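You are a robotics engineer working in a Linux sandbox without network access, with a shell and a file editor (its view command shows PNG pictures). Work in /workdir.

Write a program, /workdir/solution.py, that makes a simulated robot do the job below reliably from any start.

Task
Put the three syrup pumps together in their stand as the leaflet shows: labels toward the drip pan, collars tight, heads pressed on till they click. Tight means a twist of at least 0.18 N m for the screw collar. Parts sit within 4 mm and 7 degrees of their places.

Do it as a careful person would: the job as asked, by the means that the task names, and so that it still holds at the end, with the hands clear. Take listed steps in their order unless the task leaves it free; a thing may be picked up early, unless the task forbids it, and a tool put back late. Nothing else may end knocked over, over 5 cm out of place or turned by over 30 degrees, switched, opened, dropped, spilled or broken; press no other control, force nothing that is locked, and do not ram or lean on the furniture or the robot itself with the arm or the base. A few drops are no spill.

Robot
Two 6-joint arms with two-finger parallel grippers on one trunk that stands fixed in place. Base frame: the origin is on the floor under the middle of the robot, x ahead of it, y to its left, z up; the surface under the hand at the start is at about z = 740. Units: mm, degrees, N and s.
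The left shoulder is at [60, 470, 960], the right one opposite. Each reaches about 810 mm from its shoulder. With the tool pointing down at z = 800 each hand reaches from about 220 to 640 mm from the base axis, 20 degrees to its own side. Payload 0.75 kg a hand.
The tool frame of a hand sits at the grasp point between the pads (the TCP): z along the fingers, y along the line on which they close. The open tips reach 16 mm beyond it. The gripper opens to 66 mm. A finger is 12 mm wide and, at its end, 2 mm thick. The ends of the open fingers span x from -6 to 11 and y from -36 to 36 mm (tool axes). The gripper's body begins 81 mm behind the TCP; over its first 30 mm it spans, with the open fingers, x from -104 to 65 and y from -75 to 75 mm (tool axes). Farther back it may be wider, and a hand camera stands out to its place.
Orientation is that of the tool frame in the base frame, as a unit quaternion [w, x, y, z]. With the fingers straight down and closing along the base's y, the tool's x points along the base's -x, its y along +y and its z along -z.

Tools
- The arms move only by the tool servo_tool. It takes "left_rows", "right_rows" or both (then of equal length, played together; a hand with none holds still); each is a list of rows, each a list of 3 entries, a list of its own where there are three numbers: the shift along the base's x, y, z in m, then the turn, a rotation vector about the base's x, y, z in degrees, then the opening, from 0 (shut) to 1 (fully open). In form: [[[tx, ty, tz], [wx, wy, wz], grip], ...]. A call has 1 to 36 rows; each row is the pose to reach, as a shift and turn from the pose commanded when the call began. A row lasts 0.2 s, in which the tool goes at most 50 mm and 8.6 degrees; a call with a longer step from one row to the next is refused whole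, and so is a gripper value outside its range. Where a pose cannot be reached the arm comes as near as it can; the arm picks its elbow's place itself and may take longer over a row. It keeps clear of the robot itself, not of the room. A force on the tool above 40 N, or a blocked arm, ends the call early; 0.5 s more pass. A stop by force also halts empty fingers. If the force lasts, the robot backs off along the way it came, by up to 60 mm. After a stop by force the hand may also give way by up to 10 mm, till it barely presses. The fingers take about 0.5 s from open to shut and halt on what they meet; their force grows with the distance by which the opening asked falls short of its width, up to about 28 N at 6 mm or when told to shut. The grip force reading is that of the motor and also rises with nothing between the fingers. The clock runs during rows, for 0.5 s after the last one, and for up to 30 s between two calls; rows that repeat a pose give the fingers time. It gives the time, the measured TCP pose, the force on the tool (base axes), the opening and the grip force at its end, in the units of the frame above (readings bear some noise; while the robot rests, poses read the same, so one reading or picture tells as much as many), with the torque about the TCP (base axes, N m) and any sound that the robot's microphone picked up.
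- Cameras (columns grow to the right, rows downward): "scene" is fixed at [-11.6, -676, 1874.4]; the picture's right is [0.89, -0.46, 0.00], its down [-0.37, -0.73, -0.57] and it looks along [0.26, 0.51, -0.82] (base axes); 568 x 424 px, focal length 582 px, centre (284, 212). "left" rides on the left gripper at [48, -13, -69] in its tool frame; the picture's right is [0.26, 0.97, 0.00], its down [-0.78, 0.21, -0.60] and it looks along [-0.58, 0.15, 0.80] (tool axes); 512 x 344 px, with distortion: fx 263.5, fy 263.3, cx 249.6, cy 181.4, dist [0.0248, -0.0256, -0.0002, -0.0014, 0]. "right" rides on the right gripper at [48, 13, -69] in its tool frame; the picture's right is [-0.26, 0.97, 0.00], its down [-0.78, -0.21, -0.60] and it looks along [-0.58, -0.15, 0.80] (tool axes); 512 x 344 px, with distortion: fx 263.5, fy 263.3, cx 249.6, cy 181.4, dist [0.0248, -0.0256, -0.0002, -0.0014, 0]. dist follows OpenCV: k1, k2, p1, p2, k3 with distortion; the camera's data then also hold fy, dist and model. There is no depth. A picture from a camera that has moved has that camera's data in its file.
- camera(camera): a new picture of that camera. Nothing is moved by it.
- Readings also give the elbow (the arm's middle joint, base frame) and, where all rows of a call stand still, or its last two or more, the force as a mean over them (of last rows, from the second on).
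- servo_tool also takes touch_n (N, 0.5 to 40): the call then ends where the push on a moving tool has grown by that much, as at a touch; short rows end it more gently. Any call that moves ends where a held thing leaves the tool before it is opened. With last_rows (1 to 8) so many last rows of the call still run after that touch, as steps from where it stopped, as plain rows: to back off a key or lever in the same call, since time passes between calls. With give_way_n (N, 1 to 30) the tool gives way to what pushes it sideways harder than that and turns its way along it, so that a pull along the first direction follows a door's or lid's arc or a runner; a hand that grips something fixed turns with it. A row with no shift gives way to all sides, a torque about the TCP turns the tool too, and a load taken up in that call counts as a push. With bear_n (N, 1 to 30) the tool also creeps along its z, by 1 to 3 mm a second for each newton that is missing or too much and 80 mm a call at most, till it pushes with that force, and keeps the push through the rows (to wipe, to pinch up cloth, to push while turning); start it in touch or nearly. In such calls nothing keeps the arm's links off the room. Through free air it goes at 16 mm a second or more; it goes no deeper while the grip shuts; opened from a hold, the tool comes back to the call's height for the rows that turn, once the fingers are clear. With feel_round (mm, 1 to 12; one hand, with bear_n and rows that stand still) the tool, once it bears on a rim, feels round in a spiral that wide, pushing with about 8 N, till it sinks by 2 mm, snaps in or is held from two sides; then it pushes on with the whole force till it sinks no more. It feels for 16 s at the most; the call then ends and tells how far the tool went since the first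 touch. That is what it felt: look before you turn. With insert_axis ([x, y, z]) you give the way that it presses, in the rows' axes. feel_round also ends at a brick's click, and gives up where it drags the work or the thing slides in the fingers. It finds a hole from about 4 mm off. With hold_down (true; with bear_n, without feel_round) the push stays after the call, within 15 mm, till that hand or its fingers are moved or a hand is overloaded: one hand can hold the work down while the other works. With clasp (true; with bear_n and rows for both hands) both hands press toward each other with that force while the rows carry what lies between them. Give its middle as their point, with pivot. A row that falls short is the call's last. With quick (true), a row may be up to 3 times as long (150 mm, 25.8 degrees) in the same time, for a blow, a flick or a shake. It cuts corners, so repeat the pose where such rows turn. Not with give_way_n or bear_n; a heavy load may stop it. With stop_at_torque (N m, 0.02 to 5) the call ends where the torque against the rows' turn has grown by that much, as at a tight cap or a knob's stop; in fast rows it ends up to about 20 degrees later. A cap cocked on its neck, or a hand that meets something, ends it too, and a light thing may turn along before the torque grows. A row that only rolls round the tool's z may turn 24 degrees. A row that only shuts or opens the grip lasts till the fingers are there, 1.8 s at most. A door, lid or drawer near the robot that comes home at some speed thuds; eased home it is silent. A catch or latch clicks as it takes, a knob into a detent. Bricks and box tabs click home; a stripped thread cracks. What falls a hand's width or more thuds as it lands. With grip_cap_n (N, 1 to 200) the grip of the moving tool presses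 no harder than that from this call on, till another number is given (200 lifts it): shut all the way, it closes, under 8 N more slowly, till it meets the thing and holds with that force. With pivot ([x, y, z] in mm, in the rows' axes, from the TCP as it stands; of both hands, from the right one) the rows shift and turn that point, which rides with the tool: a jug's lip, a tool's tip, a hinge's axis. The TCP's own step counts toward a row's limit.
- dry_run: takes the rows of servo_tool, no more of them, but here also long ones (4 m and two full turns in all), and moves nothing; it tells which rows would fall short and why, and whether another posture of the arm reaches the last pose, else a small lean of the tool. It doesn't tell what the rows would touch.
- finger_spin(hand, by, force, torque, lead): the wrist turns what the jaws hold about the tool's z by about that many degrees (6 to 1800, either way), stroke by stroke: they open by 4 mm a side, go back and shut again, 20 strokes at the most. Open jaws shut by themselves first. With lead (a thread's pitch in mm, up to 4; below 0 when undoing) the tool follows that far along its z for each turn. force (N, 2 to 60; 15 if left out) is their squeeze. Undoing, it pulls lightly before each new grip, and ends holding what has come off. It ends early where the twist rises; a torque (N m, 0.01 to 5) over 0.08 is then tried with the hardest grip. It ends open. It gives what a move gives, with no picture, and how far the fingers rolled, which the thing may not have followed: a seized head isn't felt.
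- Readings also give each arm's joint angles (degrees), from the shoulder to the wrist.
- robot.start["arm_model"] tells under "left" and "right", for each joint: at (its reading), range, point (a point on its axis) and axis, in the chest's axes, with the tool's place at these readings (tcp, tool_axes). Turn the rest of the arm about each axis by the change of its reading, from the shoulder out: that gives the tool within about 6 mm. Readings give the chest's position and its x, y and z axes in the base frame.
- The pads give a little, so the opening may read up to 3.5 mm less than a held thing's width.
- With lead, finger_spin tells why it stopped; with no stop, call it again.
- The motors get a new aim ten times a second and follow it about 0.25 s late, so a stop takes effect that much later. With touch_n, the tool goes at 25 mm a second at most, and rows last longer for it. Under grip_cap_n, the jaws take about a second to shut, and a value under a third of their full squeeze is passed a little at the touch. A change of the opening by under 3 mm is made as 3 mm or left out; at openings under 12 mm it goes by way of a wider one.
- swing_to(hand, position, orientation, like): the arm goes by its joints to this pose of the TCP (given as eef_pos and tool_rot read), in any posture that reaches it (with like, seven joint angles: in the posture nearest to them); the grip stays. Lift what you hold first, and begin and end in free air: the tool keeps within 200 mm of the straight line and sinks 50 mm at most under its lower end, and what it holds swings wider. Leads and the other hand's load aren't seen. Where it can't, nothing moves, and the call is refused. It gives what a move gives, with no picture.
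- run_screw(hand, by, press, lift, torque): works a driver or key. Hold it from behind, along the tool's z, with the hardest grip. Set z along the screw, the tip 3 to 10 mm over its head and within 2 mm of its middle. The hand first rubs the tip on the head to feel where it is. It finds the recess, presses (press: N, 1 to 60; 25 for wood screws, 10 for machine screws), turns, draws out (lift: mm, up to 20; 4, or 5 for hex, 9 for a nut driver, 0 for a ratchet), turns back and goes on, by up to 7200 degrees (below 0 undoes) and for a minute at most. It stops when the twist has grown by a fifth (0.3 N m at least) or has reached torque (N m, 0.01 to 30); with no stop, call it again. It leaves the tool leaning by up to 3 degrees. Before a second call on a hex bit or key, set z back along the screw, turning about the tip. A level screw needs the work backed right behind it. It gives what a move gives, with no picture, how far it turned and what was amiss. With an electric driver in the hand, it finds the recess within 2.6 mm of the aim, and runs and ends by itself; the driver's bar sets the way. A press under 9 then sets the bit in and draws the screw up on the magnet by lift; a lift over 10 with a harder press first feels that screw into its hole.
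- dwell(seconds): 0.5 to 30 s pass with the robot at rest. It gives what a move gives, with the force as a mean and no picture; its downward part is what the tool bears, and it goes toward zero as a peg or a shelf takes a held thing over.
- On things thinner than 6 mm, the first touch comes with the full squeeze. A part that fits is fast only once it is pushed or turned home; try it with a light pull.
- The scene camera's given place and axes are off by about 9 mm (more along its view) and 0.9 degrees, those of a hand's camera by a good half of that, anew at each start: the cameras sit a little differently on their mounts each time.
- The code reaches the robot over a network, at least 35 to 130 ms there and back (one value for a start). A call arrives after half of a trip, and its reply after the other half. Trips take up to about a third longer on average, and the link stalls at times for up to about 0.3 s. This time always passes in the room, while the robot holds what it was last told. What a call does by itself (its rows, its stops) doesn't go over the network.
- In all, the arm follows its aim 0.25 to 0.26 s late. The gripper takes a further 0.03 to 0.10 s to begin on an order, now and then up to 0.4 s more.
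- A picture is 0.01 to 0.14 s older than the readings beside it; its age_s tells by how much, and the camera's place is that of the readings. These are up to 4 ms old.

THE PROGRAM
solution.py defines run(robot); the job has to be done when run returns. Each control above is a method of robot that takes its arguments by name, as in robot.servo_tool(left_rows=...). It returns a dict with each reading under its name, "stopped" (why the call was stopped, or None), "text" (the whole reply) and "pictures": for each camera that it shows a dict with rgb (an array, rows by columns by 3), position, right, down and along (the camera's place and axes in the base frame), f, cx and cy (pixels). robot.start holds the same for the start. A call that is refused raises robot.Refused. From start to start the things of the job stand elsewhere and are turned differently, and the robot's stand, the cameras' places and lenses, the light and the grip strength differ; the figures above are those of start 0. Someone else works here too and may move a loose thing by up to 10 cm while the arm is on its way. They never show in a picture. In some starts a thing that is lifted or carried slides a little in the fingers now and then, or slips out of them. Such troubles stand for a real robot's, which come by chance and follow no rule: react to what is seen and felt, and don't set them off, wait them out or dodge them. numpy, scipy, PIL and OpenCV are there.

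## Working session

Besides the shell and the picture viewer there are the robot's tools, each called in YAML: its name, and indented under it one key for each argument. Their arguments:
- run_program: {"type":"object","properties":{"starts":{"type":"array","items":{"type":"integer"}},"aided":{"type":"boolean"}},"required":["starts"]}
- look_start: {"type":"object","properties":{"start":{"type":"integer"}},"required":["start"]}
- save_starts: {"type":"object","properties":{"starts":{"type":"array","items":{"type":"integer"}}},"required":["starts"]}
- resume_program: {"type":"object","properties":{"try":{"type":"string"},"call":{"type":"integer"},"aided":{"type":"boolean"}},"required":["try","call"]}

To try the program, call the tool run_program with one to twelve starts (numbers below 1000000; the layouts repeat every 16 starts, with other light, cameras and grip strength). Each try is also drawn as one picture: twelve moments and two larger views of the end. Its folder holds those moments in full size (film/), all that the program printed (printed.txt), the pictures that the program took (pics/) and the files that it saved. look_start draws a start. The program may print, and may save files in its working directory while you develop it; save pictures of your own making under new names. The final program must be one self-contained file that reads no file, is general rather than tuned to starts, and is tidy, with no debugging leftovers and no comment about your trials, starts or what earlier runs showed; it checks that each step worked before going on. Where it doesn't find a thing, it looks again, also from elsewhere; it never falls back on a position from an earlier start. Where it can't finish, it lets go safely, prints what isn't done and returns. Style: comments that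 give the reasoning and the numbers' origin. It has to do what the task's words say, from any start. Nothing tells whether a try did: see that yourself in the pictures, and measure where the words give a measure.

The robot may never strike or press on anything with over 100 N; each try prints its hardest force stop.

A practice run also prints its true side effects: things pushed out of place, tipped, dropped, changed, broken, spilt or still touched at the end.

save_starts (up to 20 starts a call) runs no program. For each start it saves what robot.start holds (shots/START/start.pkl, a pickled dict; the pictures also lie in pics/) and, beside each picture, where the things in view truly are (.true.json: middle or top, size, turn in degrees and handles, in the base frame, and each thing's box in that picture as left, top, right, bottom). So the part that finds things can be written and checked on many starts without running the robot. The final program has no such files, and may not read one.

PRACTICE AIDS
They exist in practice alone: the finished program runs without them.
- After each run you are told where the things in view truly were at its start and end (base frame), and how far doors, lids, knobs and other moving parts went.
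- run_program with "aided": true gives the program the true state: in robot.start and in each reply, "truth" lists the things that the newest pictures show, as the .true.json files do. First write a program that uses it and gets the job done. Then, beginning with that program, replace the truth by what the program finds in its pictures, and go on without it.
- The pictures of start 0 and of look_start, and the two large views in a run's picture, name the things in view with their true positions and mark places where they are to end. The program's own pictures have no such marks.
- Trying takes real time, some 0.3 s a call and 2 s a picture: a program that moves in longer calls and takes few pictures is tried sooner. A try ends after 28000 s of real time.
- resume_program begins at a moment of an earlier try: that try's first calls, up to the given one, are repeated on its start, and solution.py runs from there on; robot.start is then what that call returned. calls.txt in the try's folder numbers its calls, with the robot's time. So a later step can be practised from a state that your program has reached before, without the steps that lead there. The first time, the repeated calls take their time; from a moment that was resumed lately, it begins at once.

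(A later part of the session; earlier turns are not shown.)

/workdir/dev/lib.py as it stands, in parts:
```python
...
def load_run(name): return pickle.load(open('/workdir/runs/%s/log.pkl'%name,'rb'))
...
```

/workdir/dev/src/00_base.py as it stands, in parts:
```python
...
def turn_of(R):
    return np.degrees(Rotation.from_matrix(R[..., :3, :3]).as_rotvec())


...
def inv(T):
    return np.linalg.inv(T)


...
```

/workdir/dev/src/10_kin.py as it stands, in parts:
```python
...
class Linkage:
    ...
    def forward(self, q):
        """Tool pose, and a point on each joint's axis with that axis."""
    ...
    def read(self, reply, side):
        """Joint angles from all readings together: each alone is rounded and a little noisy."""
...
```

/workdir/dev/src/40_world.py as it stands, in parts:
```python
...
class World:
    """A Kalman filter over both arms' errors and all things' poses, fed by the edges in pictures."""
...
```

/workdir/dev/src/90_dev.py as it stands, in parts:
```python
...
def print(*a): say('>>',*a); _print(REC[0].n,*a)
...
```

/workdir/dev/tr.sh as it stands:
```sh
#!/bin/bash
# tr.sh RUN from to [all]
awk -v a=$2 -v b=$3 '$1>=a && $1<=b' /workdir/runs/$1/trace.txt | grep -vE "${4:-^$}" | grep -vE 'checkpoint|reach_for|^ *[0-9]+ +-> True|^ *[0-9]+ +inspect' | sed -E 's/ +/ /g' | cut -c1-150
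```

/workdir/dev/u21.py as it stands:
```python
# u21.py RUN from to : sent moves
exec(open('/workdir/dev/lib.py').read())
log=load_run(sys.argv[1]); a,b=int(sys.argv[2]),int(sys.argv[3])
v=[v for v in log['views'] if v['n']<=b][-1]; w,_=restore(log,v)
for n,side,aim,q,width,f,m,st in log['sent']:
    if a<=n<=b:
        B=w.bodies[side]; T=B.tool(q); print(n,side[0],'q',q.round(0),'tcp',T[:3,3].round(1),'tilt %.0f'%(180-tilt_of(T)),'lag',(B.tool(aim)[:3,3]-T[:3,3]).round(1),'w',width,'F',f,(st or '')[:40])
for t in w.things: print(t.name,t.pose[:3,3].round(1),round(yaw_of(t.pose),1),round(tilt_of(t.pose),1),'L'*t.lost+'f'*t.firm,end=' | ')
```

```bash
cd /workdir; ls runs | tail -14; cat dev/lib.py dev/blind.py; cat dev/u22.py; for r in runs/029*; do echo $r; cat $r/printed.txt | cut -c1-140; done
```

```text
028_start6
028_start7
029_start16
029_start17
029_start18
029_start19
029_start20
029_start21
029_start23
029_start24
029_start26
029_start27
029_start29
029_start30
import pickle,glob,sys,time,json
for f in sorted(glob.glob('/workdir/dev/src/[0-8]*.py')): exec(compile(open(f).read(),f,'exec'))
np.set_printoptions(precision=2, suppress=True, linewidth=170)
KIND={'pump stand':'stand','drip pan':'pan','drip grate':'grate','screw collar':'collar','pump head':'head','pump':'pump','pump drainer':'rack','maple work board':'board'}
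def truth_items(L,st):
    th={}
    for l in [st]+L:
        for t in l.get('truth',[]): th[t['name'],tuple(t['centre'])]=t
    out=[]
    for t in th.values():
        k='bottle' if 'bottle' in t['name'] else KIND.get(t['name'])
        if k is None or t.get('tilt',0)>3: continue
        T=upright(*t['centre'][:2],t['foot_top_z'][0],t['yaw'])
        if k=='head': T=T@frame((0,20,0))
        if k=='board': T=raised(T@spin(2,90),10)
        out.append((k,T))
    return out
def draw(world,view,fits,sc=2,gamma=.75,mask=True):
    im=cv2.resize((255*(view.rgb[:,:,::-1]/255.)**gamma).astype(np.uint8),None,fx=sc,fy=sc,interpolation=cv2.INTER_CUBIC)
    if mask:
        cs,_=cv2.findContours(cv2.resize(view.free,None,fx=sc,fy=sc,interpolation=cv2.INTER_NEAREST),cv2.RETR_LIST,cv2.CHAIN_APPROX_NONE); cv2.drawContours(im,cs,-1,(255,128,0),1)
    for f in fits:
        if f.count:
            for u,h in zip(f.u,f.hit): cv2.circle(im,tuple(int(round(x)) for x in (u+.5)*sc-.5),1,(0,200,0) if h>.4 else (0,0,255),-1 if sc>1.5 else 1)
    return np.ascontiguousarray(im[::-1,::-1])
def sheet(ims,cols=2,name='/workdir/dev/v.png'):
    ims=list(ims); cols=min(cols,len(ims))
    while len(ims)%cols: ims.append(np.zeros_like(ims[0]))
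    cv2.imwrite(name,np.vstack([np.hstack(ims[i:i+cols]) for i in range(0,len(ims),cols)]))
def load_run(name): return pickle.load(open('/workdir/runs/%s/log.pkl'%name,'rb'))
def load_world(w,s):
    for x,t in zip(w.things,s['things']):
        vars(x).update({k:(v.copy() if hasattr(v,'copy') else v) for k,v in t.items()}); x.base=None if t['base'] is None else w.things[t['base']]
    w.P=s['P'].astype(float); w.P=(w.P+w.P.T)/2+1e-8*np.eye(len(w.P)); w.wood=s['wood']
    for h,b in s['bodies'].items(): vars(w.bodies[h]).update({k:v.copy() for k,v in b.items()})
def restore(log,v):
    w=World(log['start']); load_world(w,v['world']); view=raw_view(v); view.mask(w.bodies[view.side].mount); return w,view
SURVEY={s:('024_start%d' if s<8 else '025_start%d')%s for s in range(16) if s!=12}
def all_truth(log):
    th={}
    for l in [log['start'].get('truth',[])]+[v['truth'] for v in log['views']]:
        for t in l: th[t['name'],tuple(t.get('centre',()))]=t
    return list(th.values())
def raw_view(v):
    K=v['K']; return View(dict(rgb=cv2.imdecode(v['png'],1),f=K[0,0],fy=K[1,1],cx=K[0,2],cy=K[1,2]),v['side'],v['q'],v['width'])
class FakeRobot:
    def __init__(s,start): s.start=start
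def job_at(run,n):
    log=load_run(run); s=log['cp'][n]; H=Job(FakeRobot(log['start'])); load_world(H.world,s)
    for arm,a in zip(H.arms,s['arms']): vars(arm).update(a); arm.held=None if a['held'] is None else H.world.things[a['held']]
    return H
# blind kinematic dry run from the saved surveys
__name__='x'
exec(open('/workdir/dev/u14.py').read())
import traceback
_p=print; SAID=set()
def print(*a,**k):
    m=' '.join(map(str,a))
    if m not in SAID: _p(m,flush=True)
    SAID.add(m)
def show(x):
    if isinstance(x,Thing): return '%s%d'%(x.name[:5],(x.slot.start-42)//6)
    if isinstance(x,Arm): return x.side[0]
    return ''
T=[0]; EV=[]
def send(s,aims,**k):
    assert len(aims)<=36
    T[0]+=.2*len(aims)+.65
    a=aims[-1]; s.aim=a; q=a-s.bias-s.sag(a); s.body.q=a-s.bias-s.sag(q)-s.friction(q)*s.way
    s.width=s.opening if s.opening>0 else W[0]; s.reply=dict(stopped=None,text='heard'); 
Arm.send=send; W=[0]; TW=[0]
def twist(s): TW[0]+=1; return 0 if TW[0]%12 else .5
Arm.twist=twist
def stroke(s,arm,f): arm.roll(300,3); TW[0]+=1; return TW[0]%3==0
Job.stroke=stroke
_take=Job.take
def take(s,arm,thing,grip):
    W[0]=GRIPS[thing.kind].widths[grip]; EV.append('%s:%s t%d'%(show(arm),show(thing),180-tilt_of(thing.pose@GRIPS[thing.kind].holds[grip]))); _take(s,arm,thing,grip)
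Job.take=take
_tight=Job.tighten
def tighten(s,c,b): W[0]=36; return _tight(s,c,b)
Job.tighten=tighten
Job.look=lambda s,a,t: True
Job.watch_load=lambda s,a: None
def inspect(s,t,d=150):
    points = app(t.pose, t.shape.skin[::len(t.shape.skin) // 30 + 1]); e=[]
    for _ in range(2):
        if not s.face(points[points[:, 2] >= np.median(points[:, 2]) - 1], d+t.shape.reach/2, e): EV.append('NOVANTAGE '+show(t))
    s.world.level(t); t.misses=0; return True
Job.inspect=inspect
Job.find_label=lambda s,b: None
Job.survey=lambda s: True
def seek(s,t): EV.append('SEEK '+show(t))
Job.seek=seek
_pd=Job.put_down
def pd(s,a,p): EV.append('(down)'); _pd(s,a,p)
Job.put_down=pd
for s in map(int,sys.argv[1:]):
    H,views,truth=world_for(s); w=H.world; T[0]=0; EV.clear(); t0=time.process_time()
    b=next(x for x in truth if 'board' in x['name']); H.board.pose=upright(*b['centre'][:2],750,wrap(b['yaw']+90,180))
    for kind in ('collar','head','rack','honey'):
        X=[x for x in truth if KIND.get(x['name'])==kind or kind=='honey' and kind in x['name']]; TT=w.all(kind)
        for t,x in zip(TT,X):
            if x.get('tilt',0)>3:
                P=upright(*x['centre'][:2],750,x['yaw'])@(RESTS['head'][1] if x['tilt']>60 else np.eye(4))
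            else: P=upright(*x['centre'][:2],round(x['foot_top_z'][0],-1),x['yaw'])@frame((0,20*(kind=='head'),0))
            if kind=='rack' and not t.lost: continue
            w.move(t,P)
    try: u=H.assemble(); H.finish()
    except Exception: u=traceback.format_exc()[-900:]
    print(s,'t=%d cpu=%d'%(T[0],time.process_time()-t0),u,' '.join(EV),flush=True)
# heads: true tilt before and after the press
exec(open('/workdir/dev/lib.py').read())
for r in sys.argv[1:]:
    log=load_run(r); V=log['views']; tr=open('/workdir/runs/%s/trace.txt'%r).read().split('\n')
    for l in tr:
        if 'heard: snap' in l:
            n=int(l.split()[0]); before=[v for v in V if v['n']<n][-1]; after=[v for v in V if v['n']>n][:2]
            w,view=restore(log,before); t=next(t for t in w.things if t.holder); w.see(view); B=w.bodies[t.holder]; c=app(w.where(t),(0,-20,11))
            def tru(v):
                hs=[x for x in v['truth'] if 'head' in x['name']]
                x=min(hs,key=lambda x:norm((x['centre']-c)[:2])); return x['tilt'],x['foot_top_z']
            S=[s for s in log['sent'] if before['n']<s[0]<=n+1]
            out=[]
            for s in S[-5:]:
                T=B.tool(s[3])@t.pose; T=inv(w.things[0].pose)@T; out.append('%.1f/%.1f,%.1f/%.0fN'%(T[2,3]-120,*np.degrees(T[:2,2]),s[5][2]))
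            h=inv(t.pose); print(r[-2:],n,'lean %.0f'%(180-tilt_of(h)),'close %.0f'%wrap(np.degrees(np.arctan2(h[1,1],h[0,1])),180),'z %.0f'%app(h,PAD)[2],tru(before)[0],'->',tru(after[0]),tru(V[-1])[0],' '.join(out))
runs/029_start16
280 trying again: the fingers did not close on the pump
397 twist 0.12 [0.01 0.21 0.29]
514 twist 0.06 [0.07 0.23 0.3 ]
618 twist 0.12 [0.07 0.15 0.19 0.21 0.21 0.25 0.28]
651 twist 0.06 [0.04 0.16 0.41]
774 done
calls 774 pics 153 cpu 169 t 1642.9
runs/029_start17
125 trying again: the molasses has shifted in the fingers
233 trying again: the honey has shifted in the fingers
579 twist 0.05 [0.02 0.26]
664 twist 0.06 [0.2  0.28]
751 twist 0.05 [0.12 0.22 0.27]
834 trying again: the head has shifted in the fingers
946 done
calls 946 pics 208 cpu 191 t 1988.2
runs/029_start18
131 trying again: stopped in row 6 (left hand): the held thing left the tool; the commanded pose is now the measured one
226 trying again: the pan cannot be brought there as it is held
236 trying again: the pan cannot be brought there as it is held
492 twist 0.09 [0.18 0.13 0.21 0.11 0.19 0.22 0.27]
623 trying again: the fingers did not close on the collar
679 twist 0.07 [0.12 0.28]
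813 twist 0.05 [0.07 0.23 0.19 0.26]
858 trying again: the head seems out of reach
878 trying again: stopped in row 6 (right hand): the force on the tool passed its limit at 40 N (the readings are from after the stop); the 
973 trying again: stopped in row 6 (right hand): the force on the tool passed its limit at 41 N (the readings are from after the stop); the 
997 trying again: stopped in row 6 (right hand): the force on the tool passed its limit at 46 N (the readings are from after the stop); the 
1007 the stand has been moved
1039 trying again: stopped in row 6 (right hand): the force on the tool passed its limit at 40 N (the readings are from after the stop); the
1048 the stand has been moved
1083 trying again: stopped in row 6 (right hand): the force on the tool passed its limit at 41 N (the readings are from after the stop); the
1104 trying again: stopped in row 6 (right hand): the force on the tool passed its limit at 40 N (the readings are from after the stop); the
1125 trying again: stopped in row 6 (right hand): the force on the tool passed its limit at 40 N (the readings are from after the stop); the
1146 trying again: stopped in row 6 (right hand): the force on the tool passed its limit at 41 N (the readings are from after the stop); the
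1167 trying again: stopped in row 6 (right hand): the force on the tool passed its limit at 40 N (the readings are from after the stop); the
1175 time cap
calls 1175 pics 251 cpu 248 t 2506.6
runs/029_start19
318 trying again: the grate does not go in
525 twist 0.07 [0.12 0.3 ]
692 twist 0.04 [0.12 0.14 0.15 0.21 0.25 0.28]
815 twist 0.06 [0.11 0.19 0.28]
911 trying again: the head is not where it was
965 done
calls 965 pics 198 cpu 188 t 1950.7
runs/029_start20
453 twist 0.06 [0.05 0.24 0.25 0.26]
551 twist 0.02 [0.17 0.27]
581 twist 0.04 [0.04 0.1  0.29]
666 twist 0.08 [-0.05  0.1   0.25]
770 done
calls 770 pics 165 cpu 170 t 1771.3
runs/029_start21
121 trying again: the mustard is not where it was
134 the mustard has been moved
433 twist 0.07 [0.16 0.29]
525 twist 0.07 [0.08 0.2  0.26]
616 twist 0.11 [0.1  0.17 0.2  0.21 0.24 0.29]
773 done
calls 773 pics 169 cpu 174 t 1615.1
runs/029_start23
183 trying again: stopped in row 5 (left hand): the held thing left the tool; the commanded pose is now the measured one
480 twist 0.1 [0.04 0.1  0.12 0.17 0.18 0.23 0.23 0.26]
567 twist 0.07 [0.18 0.3 ]
657 twist 0.09 [0.05 0.21 0.29]
666 trying again: the head is not where it was
684 the head has been moved
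818 done
calls 818 pics 179 cpu 185 t 1754.5
runs/029_start24
316 trying again: the grate does not go in
508 twist 0.05 [0.03 0.18 0.29]
604 twist 0.06 [0.19 0.29]
690 twist 0.08 [0.15 0.23 0.28]
700 trying again: the head is not where it was
841 trying again: the molasses is not where it was
858 trying again: the fingers did not close on the molasses
875 trying again: the fingers did not close on the molasses
892 trying again: the fingers did not close on the molasses
911 trying again: the fingers did not close on the molasses
924 trying again: the molasses is not where it was
941 trying again: the fingers did not close on the molasses
954 trying again: the molasses is not where it was
971 trying again: the fingers did not close on the molasses
988 trying again: the fingers did not close on the molasses
1005 trying again: the fingers did not close on the molasses
1023 trying again: the fingers did not close on the molasses
1026 FAILED molasses bottle
1126 time cap
calls 1126 pics 246 cpu 213 t 2501.1
runs/029_start26
412 twist 0.03 [0.13 0.24 0.25 0.3 ]
494 twist 0.05 [0.19 0.27]
591 trying again: the fingers did not close on the collar
622 twist 0.07 [0.12 0.2  0.28]
635 trying again: stopped in row 3 (right hand): the force on the tool passed its limit at 42 N (the readings are from after the stop); the 
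750 done
calls 750 pics 153 cpu 169 t 1645.7
runs/029_start27
128 trying again: the mustard is not where it was
564 twist 0.07 [0.2  0.21 0.26]
688 twist 0.09 [0.08 0.22 0.23 0.24 0.24 0.22 0.18 0.22 0.24 0.23 0.22 0.23 0.26]
717 twist 0.07 [0.02 0.21 0.35]
803 twist 0.09 [0.09 0.22 0.26]
838 twist 0.06 [0.03 0.22 0.24 0.28]
919 trying again: stopped in row 6 (right hand): the force on the tool passed its limit at 40 N (the readings are from after the stop); the 
1004 done
calls 1004 pics 209 cpu 211 t 2111.4
runs/029_start29
419 twist 0.05 [0.02 0.24 0.32]
503 twist 0.05 [0.17 0.31]
590 twist 0.06 [0.14 0.2  0.27]
719 done
calls 719 pics 151 cpu 192 t 1531.6
runs/029_start30
402 twist 0.1 [0.11 0.24 0.31]
496 twist 0.05 [0.13 0.27]
590 twist 0.07 [0.08 0.14 0.18 0.2  0.26]
598 trying again: the head is not where it was
615 the head has been moved
701 trying again: the head does not go in
762 trying again: the head has shifted in the fingers
889 done
calls 889 pics 194 cpu 182 t 1897.1
```

```bash
cd /workdir/dev; ./tr.sh 029_start26 520 650 'see|settle'; python3 u21.py 029_start26 560 636 | cut -c1-190
```

```text
 520 height collar9 -> -0.14
 520 let_go right honey5 <0 0 83 y90 t0>
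 527 measure collar9 [1.01] True [-0.3 -0.1 -0.9 -1.6 0.2 -0. ] 
 527 tie collar9 [0.37 0.91 1.65 0. ] 
 527 tighten collar9 honey5
 591 >> trying again: the fingers did not close on the collar
 591 withdraw
 599 measure stand0 [0.77 0.76] True [-10.6 -9.5 -0.1 0. 0.1 -10.2] firm
 599 tighten collar9 honey5
 622 >> twist 0.07 [0.12 0.2 0.28]
 628 measure collar9 [0.96] True [-0.7 -0.3 -3.2 1. 1.1 -0.3] 
 628 tie collar9 [0.79 1.2 1.47 0. ] 
 628 STEP molasses head t=1392
 628 fit head pump14 [<0 0 98 y0 t0>]
 628 plan head10 -> [7.22 right 602 0]
 628 take right head10 602
 635 !! [] stopped in row 3 (right hand): the force on the tool passed its limit at 42 N (the readings are from after the stop); the commanded pose is
 635 >> trying again: stopped in row 3 (right hand): the force on the tool passed its limit at 42 N (the readings are from after the stop); the comman
 635 withdraw
 642 measure stand0 [0.82 0.81] True [ 0.5 -0.1 -0.1 -0.1 -0.1 0. ] firm
 646 measure head13 [0.9 0.9] True [-0.1 0.3 -0.2 0. 0.2 0. ] firm
 646 plan head13 -> [3.28 right 266 0]
 646 take right head13 266
562 r q [ 49.  46.  56.  -3.  79. 149.] tcp [425.7 -50.5 862.2] tilt 2 lag [1.7 3.5 5.9] w 49.6 F [0.5, -0.4, 0.4] 
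563 r q [49. 46. 57. -0. 78. -6.] tcp [420.7 -49.3 856.6] tilt 3 lag [ 6.7  2.3 11.5] w 49.6 F [-4.1, -3.7, -0.9] 
564 r q [  49.   47.   53.   -3.   81. -159.] tcp [427.  -50.2 863.2] tilt 1 lag [0.5 3.3 4.9] w 49.6 F [2.0, 3.0, 0.9] 
565 r q [  49.   47.   53.   -3.   81. -159.] tcp [425.8 -49.4 863.3] tilt 1 lag [1.6 2.5 4.8] w 33.3 F [-1.8, -2.4, 0.5] 
566 r q [ 48.  47.  54.  -0.  81. -56.] tcp [426.9 -54.1 862.6] tilt 2 lag [0.6 7.2 5.5] w 31.0 F [0.3, -2.0, 5.7] 
569 r q [ 48.  46.  55.  -1.  81. -28.] tcp [425.3 -57.6 862.7] tilt 2 lag [ 2.2 10.7  5.4] w 13.0 F [0.2, -2.8, 8.3] stopped in row 10 (right hand): the torq
570 r q [ 48.  46.  55.  -1.  81. -27.] tcp [426.8 -59.4 863.4] tilt 2 lag [ 0.7 12.4  4.7] w 0.0 F [-1.5, -4.9, 2.7] 
573 r q [ 48.  46.  55.  -1.  81. -26.] tcp [427.6 -59.3 863.2] tilt 2 lag [-0.1 12.4  4.9] w 0.0 F [3.3, 0.2, 6.2] 
576 r q [ 48.  46.  55.  -1.  81. -24.] tcp [427.9 -59.3 863.2] tilt 2 lag [-0.4 12.4  4.9] w 0.0 F [-3.1, -6.3, 0.0] 
579 r q [ 48.  46.  55.  -0.  80. -23.] tcp [427.8 -59.2 863.1] tilt 2 lag [-0.4 12.3  5. ] w 0.0 F [3.8, 1.6, 4.6] 
582 r q [48. 44. 60. -1. 77. 83.] tcp [426.5 -60.9 862.2] tilt 2 lag [ 0.9 14.   5.9] w 0.0 F [1.7, 1.2, 5.6] 
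585 r q [ 49.  44.  59.  -3.  78. 149.] tcp [418.6 -57.2 862.7] tilt 1 lag [ 8.8 10.3  5.4] w 0.0 F [-11.6, -14.1, 1.3] 
588 r q [ 49.  44.  58.  -3.  77. 149.] tcp [422.5 -54.1 865.3] tilt 2 lag [4.9 7.2 2.8] w 50.5 F [-7.4, -8.0, -1.0] 
589 r q [47. 45. 56. -0. 78. -6.] tcp [436.5 -58.3 868. ] tilt 4 lag [-9.  11.4  0.1] w 49.9 F [1.4, -2.0, -0.4] 
590 r q [  49.   47.   55.   -3.   80. -158.] tcp [426.9 -54.4 861.2] tilt 1 lag [0.6 7.5 6.9] w 50.5 F [4.8, 5.1, 0.4] 
591 r q [  49.   47.   55.   -3.   80. -158.] tcp [426.8 -54.4 861.1] tilt 1 lag [0.7 7.5 7. ] w 0.0 F [3.2, 4.3, 0.1] 
592 l q [  0. -16. 113.  -1.  81.   3.] tcp [ 331.5  472.7 1030.1] tilt 1 lag [ 2.3 -2.6 -0.3] w 66.1 F [-0.6, 0.3, -0.2] 
593 r q [  49.   47.   55.   -3.   80. -158.] tcp [426.5 -54.4 861. ] tilt 1 lag [0.9 7.5 7.1] w 13.9 F [3.1, 3.7, 0.8] 
594 r q [  49.   43.   52.   -4.   85. -158.] tcp [426.8 -57.4 907.9] tilt 2 lag [ 4.3  6.5 18.2] w 13.9 F [2.4, 3.9, -2.4] 
595 r q [ 56.  31.  75.  -4.  65. -34.] tcp [359.9 -31.6 905.5] tilt 11 lag [-0.9  6.8 11.1] w 66.1 F [4.9, 8.1, 0.1] 
596 r q [59. 26. 85. -4. 55. 16.] tcp [328.7 -27.6 904.2] tilt 16 lag [-1.2  7.4  8.6] w 66.1 F [4.6, 7.4, -0.2] 
598 r q [48. 33. 76. 25. 59. 86.] tcp [378.  -12.6 909.4] tilt 29 lag [6.2 7.  3.8] w 66.1 F [-5.1, -6.0, -0.4] 
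600 r q [ 48.  36.  66.  13.  75. -19.] tcp [381.8 -34.7 916.4] tilt 16 lag [0.9 9.  3. ] w 66.1 F [-5.7, -8.0, -0.5] 
601 r q [  51.   40.   57.   -1.   87. -129.] tcp [393.4 -58.6 919.7] tilt 2 lag [1.2 8.7 3.1] w 66.1 F [-5.9, -7.2, -1.7] 
602 r q [  51.   40.   60.   -5.   84. -159.] tcp [397.6 -64.8 894.8] tilt 3 lag [-0.3  6.7 -2. ] w 66.1 F [-1.1, -1.3, 2.1] 
604 r q [  51.   41.   64.   -3.   78. -160.] tcp [397.6 -61.  875.8] tilt 0 lag [ 4.3  3.8 -0. ] w 49.9 F [1.2, 2.8, 0.8] 
606 r q [  51.   42.   64.   -2.   77. -160.] tcp [398.5 -59.9 863.5] tilt 0 lag [ 4.2  3.5 -1.8] w 49.9 F [0.7, 1.2, 2.2] 
607 r q [  51.   42.   65.   -3.   75. -160.] tcp [399.4 -60.3 856.9] tilt 0 lag [ 4.6  3.3 -1.9] w 49.9 F [-1.8, -1.2, 0.7] 
608 r q [  51.   42.   65.   -3.   76. -160.] tcp [399.4 -61.7 856.8] tilt 0 lag [4.2 8.3 7.1] w 49.9 F [-2.3, -2.5, -1.4] 
609 r q [  51.   42.   65.   -3.   76. -152.] tcp [399.6 -61.4 857. ] tilt 0 lag [4.  8.  6.9] w 49.9 F [-2.0, -2.4, -0.7] 
612 r q [  51.   42.   65.   -3.   76. -151.] tcp [399.3 -60.6 857.2] tilt 0 lag [4.4 7.2 6.8] w 34.5 F [1.5, 2.9, 0.7] 
613 r q [ 50.  42.  63.  -1.  77. -88.] tcp [399.5 -60.6 859.6] tilt 1 lag [4.2 7.2 4.3] w 34.5 F [1.3, 2.4, -0.6] stopped in row 23 (right hand): the torq
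614 r q [ 50.  42.  63.  -1.  77. -88.] tcp [399.5 -60.6 859.5] tilt 1 lag [4.1 7.3 4.4] w 34.5 F [-2.9, -2.8, -0.5] 
617 r q [ 50.  42.  63.  -1.  77. -86.] tcp [399.6 -60.6 859.6] tilt 1 lag [4.1 7.3 4.4] w 34.5 F [-1.7, -3.4, -1.5] 
620 r q [ 50.  43.  63.  -1.  77. -85.] tcp [399.5 -60.7 859.4] tilt 1 lag [4.2 7.4 4.5] w 34.5 F [0.4, -0.7, -0.5] 
623 r q [ 50.  42.  63.  -1.  78. -84.] tcp [398.7 -60.5 859.5] tilt 2 lag [5.  7.1 4.4] w 50.5 F [-1.2, -0.5, -0.2] 
624 r q [ 50.  41.  57.   0.  87. -86.] tcp [396.7 -59.3 904.8] tilt 4 lag [ 6.5  6.4 15.6] w 50.5 F [1.5, 4.0, -2.5] 
625 r q [ 49.  37.  59.  -2.  87. -86.] tcp [407.7 -78.6 938.1] tilt 0 lag [ 4.2  3.  10.2] w 66.1 F [7.9, 8.6, 0.6] 
627 r q [ 58.  37.  62. -15.  86.  15.] tcp [367.4 -55.9 923.8] tilt 13 lag [0.3 7.2 3.3] w 66.1 F [4.1, 6.5, 1.0] 
629 r q [ 59.  28. 103. -26.  40.  69.] tcp [345.9 -96.7 811.3] tilt 20 lag [ 1.1  6.7 -4.7] w 66.1 F [0.3, -0.3, 2.4] 
631 r q [ 59.  32. 102. -29.  38.  73.] tcp [349.4 -97.3 787.1] tilt 20 lag [ 3.6 11.6 -1.1] w 40.0 F [-1.9, -4.6, 1.2] 
633 r q [ 58.  33. 101. -31.  38.  74.] tcp [354.9 -97.9 782.9] tilt 21 lag [ -1.1  12.5 -11.5] w 41.2 F [-6.5, -11.9, 17.8] 
634 r q [ 58.  33. 101. -31.  38.  75.] tcp [356.9 -96.2 782.9] tilt 21 lag [ -3.8   6.9 -27.2] w 41.8 F [-10.0, -14.2, 33.7] 
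635 r q [ 58.  33. 101. -31.  38.  74.] tcp [357.6 -96.  783.5] tilt 21 lag [ -9.4   4.6 -41.5] w 40.3 F [-0.6, 1.1, 2.2] stopped in row 3 (right hand): the force
636 l q [  0. -16. 113.  -1.  81.   3.] tcp [ 331.5  472.7 1030.1] tilt 1 lag [ 2.3 -2.6 -0.3] w 66.1 F [0.8, 0.2, -0.1] 
stand [391.8  22.8 750.1] 115.4 0.2 f | board [481.3  77.1 749.7] 0.9 0.2  | rack [ 574.2 -186.6  750.6] 91.4 0.7 f | pan [424.2  38.7 758. ] 115.3 0.6 f | grate [424.   39.  762.6] 114.8 0.
```

```bash
cd /workdir/dev; ./tr.sh 029_start24 690 860 'see|settle' | head -90; python3 u22.py 029_start16 029_start17 029_start19 029_start20 029_start21 029_start23 029_start24 029_start26 029_start27 029_start29 029_start30 | cut -c1-170
```

```text
 690 >> twist 0.08 [0.15 0.23 0.28]
 696 measure collar15 [1.01] True [-0.6 -0.6 -3.5 -0.9 -1.3 -0.9] 
 696 tie collar15 [0.78 1.53 1.62 0. ] 
 696 STEP molasses head t=1544
 696 fit head pump14 [<0 0 98 y0 t0>]
 696 plan head13 -> [4.08 right 176 0]
 696 take right head13 176
 700 >> trying again: the head is not where it was
 700 withdraw
 708 measure stand0 [0.74 0.73] False [0. 0. 0. 0. 0. 0.] firm
 710 measure stand0 [0.79 0.79] True [-0.2 -0.1 -0. 0.2 0. 0.1] firm
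 714 measure head13 [0.22 0.94] True [ 16.4 -26. -0.3 0.1 0.1 -15.1] firm
 714 plan head10 -> [8.40 right 312 <320 -88 749 y59 t0>]
 714 take right head10 312
 726 put_down right <320 -88 749 y59 t0>
 730 let_go right
 737 measure head10 [0.91 0.91] True [-1.2 0.5 0.9 -0.3 0.3 -1.6] firm
 737 plan head10 -> [1.70 left 194 0]
 737 take left head10 194
 749 insert left pump14 <0 0 98 y0 t0>
 756 height head10 -> 5.91
 756 press left pump14 <0 0 98 y0 t0>
 756 height head10 -> 5.91
 757 !! ['heard: snap'] None
 757 let_go left pump14 <0 0 98 y0 t0>
 764 measure head10 [0.94 0.94] True [ 0.3 -0.2 -0.7 -0.6 -0.4 0. ] 
 764 tie head10 [0.33 0.64 0.71 0.06] 
 764 STEP mustard head t=1696
 764 fit head pump11 [<0 0 98 y0 t0>]
 764 plan head13 -> [2.92 right 74 0]
 764 take right head13 74
 778 insert right pump11 <0 0 98 y0 t0>
 787 height head13 -> 6.86
 787 press right pump11 <0 0 98 y0 t0>
 787 height head13 -> 6.86
 789 !! ['heard: snap'] None
 789 let_go right pump11 <0 0 98 y0 t0>
 796 measure head13 [0.77 0.76] True [ 0.8 -0.6 0. -6.6 -2.3 -0.7] 
 796 tie head13 [0.98 0.02 6.95 0.6 ] 
 796 STEP honey head t=1762
 796 fit head pump8 [<0 0 98 y0 t0>]
 796 plan head16 -> [1.61 right 49 0]
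 796 take right head16 49
 807 insert right pump8 <0 0 98 y0 t0>
 815 height head16 -> 7.61
 820 height head16 -> 6.95
 820 press right pump8 <0 0 98 y0 t0>
 820 height head16 -> 6.95
 822 !! ['heard: snap'] None
 822 let_go right pump8 <0 0 98 y0 t0>
 829 measure head16 [0.85 0.85] True [ 1.1 0.8 -1.1 1.4 -3.4 0.6] 
 829 tie head16 [1.38 1.05 3.66 0.59] 
 829 review
 835 STEP honey bottle t=1839
 835 fit honey stand0 [<-78 30 8 y0 t0>]
 835 find_label honey5
 835 tie honey5 [0.55 0.77 0.58 0.18] [ 27.35 -23.07 -9.71 -7.37]
 835 STEP mustard bottle t=1839
 835 fit mustard stand0 [<0 30 8 y0 t0>]
 835 find_label mustard6
 835 tie mustard6 [0.81 0.78 0.29 1.29] [ 42.81 -9.33 -10.25 -28.39]
 835 STEP molasses bottle t=1839
 835 fit molasses stand0 [<78 30 8 y0 t0>]
 835 find_label molasses7
 835 misfit molasses7 [1.43 0.18 0.78 6.98]
 835 plan molasses7 -> [3.67 left 505 0]
 835 take left molasses7 505
 841 >> trying again: the molasses is not where it was
 841 withdraw
 849 measure stand0 [0.85 0.85] True [0.1 0.2 0.1 0. 0. 0.1] firm
 849 find_label molasses7
 849 misfit molasses7 [1.68 0.1 0.81 7.15]
 849 plan molasses7 -> [3.62 left 505 0]
 849 take left molasses7 505
 858 >> trying again: the fingers did not close on the molasses
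 858 withdraw
16 677 lean 11 close -35 z 12 1 -> (1, [869.0, 892.0]) 1 14.7/-0.0,0.1/2N 6.6/0.0,-0.2/8N 0.1/0.1,-0.2/10N 0.5/0.1,-0.3/-0N
16 704 lean 29 close -25 z 10 2 -> (1, [869.0, 892.0]) 1 13.0/0.7,0.0/2N 6.2/1.1,-0.3/5N 4.7/1.5,-0.2/12N 0.3/1.4,-0.3/13N 0.6/1.4,-0.3/-1N
16 758 lean 33 close -26 z 15 5 -> (3, [868.0, 892.0]) 3 15.0/-0.9,0.1/2N 7.3/-0.5,0.2/4N 4.0/-0.6,0.4/12N -0.6/-0.7,0.2/12N -0.6/-0.4,0.4/1N
17 809 lean 27 close -36 z 11 1 -> (1, [869.0, 892.0]) 1 11.3/-0.4,0.0/-0N 7.8/0.6,0.9/8N 4.8/0.9,1.4/14N 0.0/0.6,0.6/13N 0.1/0.9,0.5/-1N
17 877 lean 20 close -23 z 19 2 -> (1, [869.0, 891.0]) 1 12.2/0.0,0.0/2N 6.0/0.5,0.6/5N 4.1/0.5,0.6/13N -0.6/0.7,0.3/14N 1.2/0.4,0.0/-2N
17 931 lean 12 close 24 z 12 2 -> (1, [869.0, 892.0]) 1 6.0/0.3,0.6/4N 2.3/0.1,1.0/14N 2.2/0.2,0.9/14N -1.7/-0.0,0.5/12N -1.9/0.1,0.5/1N
19 875 lean 20 close 35 z 13 1 -> (1, [868.0, 891.0]) 1 14.9/0.1,-0.1/2N 7.8/0.8,-0.6/6N 4.6/1.0,-0.9/14N 0.2/0.8,-0.4/12N 0.2/0.7,-0.4/-1N
19 901 lean 10 close 24 z 12 0 -> (0, [869.0, 892.0]) 0 13.3/0.3,0.2/2N 6.6/0.6,0.2/4N 0.9/0.7,-0.0/10N 0.3/0.4,0.0/-0N
19 951 lean 12 close -24 z 11 1 -> (1, [869.0, 892.0]) 1 13.8/1.0,0.0/2N 13.4/0.8,0.3/2N 6.9/1.3,0.0/6N 0.8/1.3,-0.1/10N 0.6/1.3,-0.0/-1N
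20 693 lean 42 close 37 z 13 2 -> (2, [868.0, 892.0]) 1 6.9/-0.3,0.5/5N 3.8/-0.5,0.8/12N 3.6/-0.8,0.6/15N -0.5/-0.2,0.5/14N -0.4/-0.2,0.7/0N
20 722 lean 28 close 35 z 14 2 -> (1, [868.0, 892.0]) 1 13.4/-0.2,-0.5/2N 6.9/-0.7,-0.4/5N 3.4/-0.7,-0.2/13N -1.6/-0.3,-0.6/13N -1.6/-0.3,-0.6/2N
20 752 lean 11 close 37 z 12 1 -> (1, [869.0, 892.0]) 1 12.2/-0.3,0.3/2N 7.1/-0.6,0.7/6N 3.6/-0.8,0.8/13N -0.9/-0.5,0.7/12N -0.8/-0.6,0.6/1N
21 669 lean 19 close -36 z 12 0 -> (0, [869.0, 892.0]) 0 12.1/-0.2,-0.1/2N 12.5/0.1,0.2/2N 6.4/0.4,0.7/8N -0.1/0.2,0.7/11N 0.0/0.3,0.5/1N
21 703 lean 12 close 36 z 12 1 -> (1, [869.0, 892.0]) 1 12.7/0.5,-0.4/2N 6.9/0.1,-0.3/6N 5.0/-0.3,-0.1/13N 0.3/0.0,-0.2/14N -0.3/-0.1,-0.3/1N
21 738 lean 3 close -37 z 10 4 -> (5, [868.0, 897.0]) 5 14.5/0.6,1.2/0N 7.5/0.4,1.4/5N 1.3/0.2,1.5/10N 1.1/0.2,1.4/-0N
23 724 lean 11 close 33 z 12 1 -> (1, [869.0, 892.0]) 1 6.9/-0.6,0.2/5N 5.5/-1.1,0.4/12N 5.4/-1.1,0.4/14N 0.9/-1.0,0.3/17N 1.1/-1.2,0.5/0N
23 755 lean 8 close -29 z 14 8 -> (4, [868.0, 892.0]) 3 6.1/-0.4,0.3/5N 3.7/-0.6,0.4/12N 3.2/-0.5,0.5/14N -1.1/-0.3,0.6/15N -0.9/-0.3,0.6/1N
23 800 lean 12 close 36 z 13 2 -> (2, [869.0, 893.0]) 2 14.7/0.5,-0.3/1N 7.6/0.1,-0.5/5N 1.4/-0.1,-0.6/10N 0.9/-0.2,-0.7/-0N
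24 757 lean 21 close -25 z 10 0 -> (1, [869.0, 892.0]) 0 12.9/0.1,-1.0/2N 14.3/0.4,-1.2/1N 5.8/0.1,-0.5/9N 0.3/-0.2,-0.3/12N 0.3/-0.3,-0.3/0N
24 789 lean 19 close 1 z 14 1 -> (0, [869.0, 891.0]) 0 15.2/-0.4,0.1/3N 7.2/-0.5,-0.5/6N 4.0/-0.4,-0.9/14N -0.3/-0.4,-0.4/12N -0.1/-0.4,-0.3/-1N
24 822 lean 10 close -11 z 11 0 -> (0, [869.0, 891.0]) 0 13.0/0.3,-0.3/2N 7.4/0.2,-1.0/7N 3.9/0.3,-1.4/14N -0.3/0.3,-0.9/10N -0.1/0.1,-0.9/1N
26 671 lean 20 close 12 z 13 1 -> (1, [869.0, 892.0]) 0 12.7/-0.2,-0.0/1N 7.2/-0.4,0.7/8N 4.1/-0.3,0.8/13N -0.2/-0.5,0.4/13N -0.6/-0.7,0.4/3N
26 701 lean 28 close 37 z 13 0 -> (1, [869.0, 891.0]) 1 14.1/-0.1,-0.4/2N 7.6/-0.4,0.0/7N 4.2/-0.8,-0.1/14N -0.2/-0.2,-0.4/13N -0.6/-0.2,-0.5/1N
26 732 lean 1 close 37 z 13 1 -> (1, [869.0, 892.0]) 1 6.3/-0.3,0.2/7N 3.1/-0.8,0.5/15N 3.2/-0.6,0.6/14N -1.0/-0.5,0.2/14N -1.1/-0.8,0.3/2N
27 905 lean 29 close -1 z 11 1 -> (2, [867.0, 892.0]) 2 13.7/0.3,-0.1/2N 14.0/0.3,0.2/2N 7.3/0.0,-0.5/9N 1.2/-0.5,-0.3/11N 1.2/-0.7,-0.2/0N
27 955 lean 60 close -36 z 16 2 -> (5, [868.0, 896.0]) 3 2.1/-0.0,0.8/9N 1.4/-0.2,0.6/11N 0.8/-0.0,0.5/14N -3.1/-0.5,0.4/16N -2.6/0.1,0.2/-1N
27 989 lean 27 close -36 z 12 2 -> (1, [869.0, 892.0]) 1 6.4/-0.0,0.3/6N 4.2/0.0,0.6/12N 3.8/0.1,0.3/13N -0.5/-0.3,0.3/14N -0.2/-0.2,0.2/-0N
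29 623 lean 18 close 34 z 13 7 -> (1, [869.0, 892.0]) 1 12.1/0.1,-0.2/2N 6.2/0.6,-0.2/9N 4.3/1.0,-0.2/14N 0.3/0.5,-0.1/14N 0.5/0.5,-0.2/-1N
29 650 lean 28 close 34 z 12 1 -> (1, [869.0, 892.0]) 1 11.1/0.2,0.0/2N 12.7/0.1,-0.2/2N 6.9/1.0,-0.4/8N 0.2/0.9,-0.1/12N 0.2/0.8,-0.0/-0N
29 704 lean 11 close 23 z 13 1 -> (0, [869.0, 892.0]) 0 14.2/0.0,-0.2/2N 6.7/0.5,-0.4/8N 4.8/0.6,-0.5/15N 0.3/0.5,-0.5/16N 0.6/0.4,-0.5/1N
30 802 lean 34 close 25 z 12 2 -> (1, [868.0, 892.0]) 1 11.8/-0.2,-0.5/0N 5.6/-0.7,0.4/6N 4.0/-0.9,0.9/14N -0.8/-0.7,0.1/10N -0.7/-0.8,0.2/-2N
30 834 lean 19 close 37 z 12 1 -> (1, [869.0, 892.0]) 1 13.0/0.1,0.2/1N 6.6/-0.6,0.1/4N 4.1/-0.7,0.3/12N -0.5/-0.6,0.1/14N -0.4/-0.5,0.1/-1N
30 870 lean 1 close -35 z 12 1 -> (2, [869.0, 893.0]) 2 10.7/0.1,-0.0/3N 15.1/0.0,0.2/2N 6.7/-0.1,0.4/6N 0.5/-0.3,0.6/11N 0.7/-0.4,0.8/3N
```

```bash
cd /workdir/dev; cat > u23.py <<'E'
# u23.py RUN : orientation lag in the tool frame over the run
exec(open('/workdir/dev/lib.py').read())
log=load_run(sys.argv[1]); w=World(log['start']); side0=sys.argv[2]; a,b=int(sys.argv[3]),int(sys.argv[4]); step=int(sys.argv[5])
k=0; prev=False
for n,side,aim,q,width,f,m,st in log['sent']:
    if side==side0 and a<=n<=b:
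        L=w.bodies[side].links; A,T=L.forward(aim)[0],L.forward(q)[0]; k+=1
        if st or prev or k%step==0: print(n,'q5 %.0f'%q[5],'dq',(aim-q).round(2),'E',turn_of(inv(A)@T).round(2),'lag',(A[:3,3]-T[:3,3]).round(1),'w',width,(st or '')[:20])
        prev=bool(st)
print({c[3]['stopped'][:400].split(':',1)[1] for c in log['calls'] if c[3].get('stopped')})
E
python3 u23.py 029_start26 right 0 760 6
```

```text
35 q5 -149 dq [ 0.19 -3.85  4.47  0.68 -4.15 -0.48] E [-2.39 -2.64  0.47] lag [-2.1  3.6 16.7] w 66.1 
46 q5 -1 dq [ 0.21 -0.72  0.36 -0.71 -0.43  1.06] E [-0.78  0.8  -0.86] lag [ 0.5 -1.   2.9] w 66.1 
61 q5 -0 dq [ 0.55 -0.26  0.71 -1.14 -0.73  1.24] E [-1.14  0.31 -0.56] lag [-0.6 -1.4 -2.3] w 66.1 
230 q5 3 dq [ 0.42 -0.38 -1.26 -1.08  0.64  0.9 ] E [-0.76  1.08  0.  ] lag [ 3.2  3.6 11.3] w 12.2 
239 q5 -3 dq [ 0.08  0.31 -0.84 -1.17  0.45  0.59] E [-1.06  0.02 -0.07] lag [ 3.3 -0.   1.7] w 12.2 
245 q5 -4 dq [ 0.35 -1.46 -0.63 -1.44 -0.41  1.27] E [-1.33  2.44 -0.34] lag [ 2.8  4.  20.1] w 26.1 
255 q5 -3 dq [ 0.15  0.13 -0.41 -1.61 -0.2   1.27] E [-1.23  0.45 -0.13] lag [ 3.7 -1.2  1.6] w 29.0 
263 q5 -10 dq [ 0.74 -1.55  0.16 -1.36 -0.27  0.67] E [-1.26  1.48  0.61] lag [-2.4  2.  14.8] w 12.2 
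270 q5 -13 dq [ 0.42 -0.76 -0.31 -1.75 -0.16  1.54] E [-1.41  0.94  0.  ] lag [2.2 2.4 9.5] w 26.1 
279 q5 10 dq [ 0.22  0.19 -0.57 -0.92  0.21  0.94] E [-0.79  0.33 -0.41] lag [2.  0.  1.4] w 29.0 
286 q5 10 dq [ 0.31 -0.97 -1.27 -0.62  0.27  0.19] E [-0.26  2.06  0.06] lag [ 3.1  2.5 16.8] w 11.9 
295 q5 -13 dq [ 0.63  0.14 -0.02 -1.13 -0.37  1.14] E [-0.98  0.06 -0.05] lag [-1.   2.5 -1. ] w 11.9 
302 q5 77 dq [ 0.22  0.47 -1.51  0.37  0.79  0.16] E [ 0.34 -0.26 -0.33] lag [-1.3  4.2  3.3] w 66.1 
311 q5 -27 dq [ 0.54 -0.46 -0.6  -1.93 -0.5   1.92] E [-1.44  0.97  0.23] lag [4.6 4.9 7.6] w 35.1 
320 q5 -3 dq [ 0.08  0.22 -0.78 -1.14 -0.1   0.6 ] E [-0.99  0.6   0.05] lag [3.9 2.  2.7] w 35.1 
326 q5 -3 dq [ 0.37 -1.26 -1.2  -1.16 -0.11  1.11] E [-1.09  2.53 -0.33] lag [ 2.5  5.8 21.3] w 49.3 
422 q5 -24 dq [ 0.42  0.18 -0.76 -2.17 -0.89  2.39] E [-2.03  0.73 -0.54] lag [7.2 2.5 2.3] w 51.9 
429 q5 -23 dq [ 0.65 -1.27 -0.64 -1.93 -0.88  2.08] E [-2.32  2.09 -0.19] lag [ 8.3  6.5 14.7] w 35.4 
438 q5 6 dq [ 0.47 -0.47 -0.97 -1.15  0.36  1.15] E [-0.92  1.22 -0.38] lag [ 1.4  3.9 10.2] w 35.4 
446 q5 -0 dq [ 0.8  -0.11  0.59 -1.32 -0.54  1.43] E [-1.33  0.1  -0.47] lag [-0.5 -0.9 -2.4] w 66.1 
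510 q5 8 dq [ 0.56  0.18 -1.22 -2.22  0.91  2.6 ] E [-1.29  0.37 -0.33] lag [5.1 2.3 3.5] w 51.9 
519 q5 -2 dq [ 0.27  0.52 -0.96 -1.63  0.5   0.77] E [-1.48 -0.08  0.13] lag [ 3.5 -0.   0.2] w 35.1 
526 q5 77 dq [ 0.23  0.89 -2.4   0.24  1.91 -0.08] E [-0.35 -0.26 -0.22] lag [-0.9  3.6  4.1] w 66.1 
535 q5 -160 dq [-0.48 -2.34  2.22  1.1  -3.   -0.45] E [-2.06 -2.57 -0.23] lag [ 3.4  2.8 10.9] w 49.9 
549 q5 149 dq [-0.6  -0.62 -0.18  1.46 -1.09 -0.64] E [-0.24 -2.34 -0.28] lag [4.1 3.7 6.7] w 50.5 
559 q5 148 dq [-0.42 -0.57 -0.06  1.5  -1.21 -0.4 ] E [-0.29 -2.32 -0.34] lag [2.7 4.8 5.5] w 34.8 
569 q5 -28 dq [ 0.92 -0.65  0.21 -1.03 -2.69 78.09] E [ -0.44   3.55 -76.97] lag [ 2.4 10.7  5.1] w 13.0 stopped in row 10 (r
570 q5 -27 dq [ 1.17 -0.6   0.25 -1.05 -2.87  0.82] E [-2.41  2.41  0.54] lag [ 0.9 12.5  4.4] w 0.0 
585 q5 149 dq [-0.45  1.49 -3.78  1.31  0.41 -0.8 ] E [-0.1  -2.24 -0.02] lag [ 8.7 10.2  4.9] w 0.0 
594 q5 -158 dq [-0.5  -1.73 -0.21  1.73 -1.62 -1.41] E [-2.88 -2.66  0.64] lag [ 4.1  6.5 17.4] w 13.9 
602 q5 -159 dq [-0.1   0.14  0.09  1.55 -1.6  -1.52] E [-1.93 -0.73  1.25] lag [-0.4  6.6 -2.5] w 66.1 
612 q5 -151 dq [-0.44 -0.43 -0.5   1.63 -1.45 -1.42] E [-2.5  -1.36  0.52] lag [4.1 7.2 6.2] w 34.5 
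613 q5 -88 dq [ 0.06 -0.99  1.02  0.26 -3.3  40.1 ] E [ -3.     1.5  -40.09] lag [4.1 7.3 3.8] w 34.5 stopped in row 23 (r
614 q5 -88 dq [ 0.06 -1.    1.01  0.31 -3.3   1.07] E [-3.26  0.47 -1.09] lag [4.  7.4 3.9] w 34.5 
624 q5 -86 dq [-0.13 -2.37  1.29  0.13 -3.58  0.52] E [-4.64  0.48 -0.65] lag [ 6.5  6.4 14.8] w 50.5 
634 q5 75 dq [ 0.97  4.78 -2.78 -0.48  0.29  2.05] E [-1.45 -0.93 -0.12] lag [ -3.6   7.  -26.9] w 41.8 
635 q5 74 dq [ 1.27  6.43 -2.64 -0.33 -0.37  2.86] E [-2.   -1.95 -0.21] lag [ -9.1   4.8 -41.2] w 40.3 stopped in row 3 (ri
637 q5 74 dq [-0.01  0.01  0.01 -0.05  0.1   0.04] E [-0.13 -0.01 -0.  ] lag [ 0.1 -0.5 -0.1] w 54.2 
643 q5 43 dq [-0.48 -1.01  0.38 -0.12 -0.29 -0.44] E [ 0.54  0.72 -0.01] lag [ 2.9 -2.6  5.9] w 66.1 
653 q5 -160 dq [-0.77 -1.03  2.81  0.68 -3.48 -1.51] E [-1.43 -1.37  0.47] lag [ 0.4 -4.4 -5.1] w 40.0 
660 q5 -21 dq [ 0.63 -1.18  1.92 -1.43 -1.71  1.12] E [-1.6   0.54 -0.15] lag [-1.5  0.5  2.1] w 23.8 
668 q5 34 dq [-0.1  -0.63  1.2  -0.68 -0.23  0.87] E [-0.69  0.06 -0.59] lag [ 1.6 -4.2  0.1] w 23.8 
674 q5 34 dq [ 0.09 -2.58  1.68 -0.42 -0.68  0.16] E [ 0.52  1.54 -0.17] lag [-0.8 -2.4 17.9] w 37.7 
684 q5 109 dq [-0.55  0.09 -0.27  0.59 -0.57 -0.06] E [ 0.27 -0.63 -0.87] lag [ 2.9  0.4 -0.8] w 39.7 
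691 q5 -8 dq [-0.02 -0.66  1.18 -1.42 -1.12  0.62] E [-1.12  0.46  0.32] lag [ 2.2 -3.6  0.3] w 23.8 
699 q5 -7 dq [ 0.07  0.02  1.45 -1.48 -0.67  0.96] E [-0.89 -0.91  0.18] lag [-0.7 -6.2 -8.4] w 23.8 
705 q5 -1 dq [ 0.64 -2.14  0.69 -1.19 -0.54  0.96] E [-1.01  2.01  0.03] lag [-2.5 -0.  16. ] w 65.8 
715 q5 66 dq [-0.93  0.48 -0.06  0.45 -0.06 -1.38] E [-0.18 -0.54  0.2 ] lag [ 0.9 -6.3 -3.7] w 39.7 
724 q5 -11 dq [-0.04 -0.94  2.11 -1.05 -1.28  0.17] E [-1.03 -0.08  0.01] lag [ 0.5 -5.5 -2.1] w 23.8 
730 q5 -11 dq [ 0.04  0.37  2.37 -1.15 -1.1   0.57] E [-0.79 -1.81 -0.19] lag [ -2.1  -8.2 -15.2] w 23.8 
736 q5 -9 dq [ 0.61 -2.73  2.34 -1.09 -1.67  0.59] E [-1.42  1.9  -0.04] lag [-3.3 -1.7 11.9] w 65.8 
{' the force on the tool passed its limit at 42 N (the readings are from after the stop); the commanded pose is now the measured one', ' the torque grew by the amount asked; the commanded pose is now the measured one'}
```

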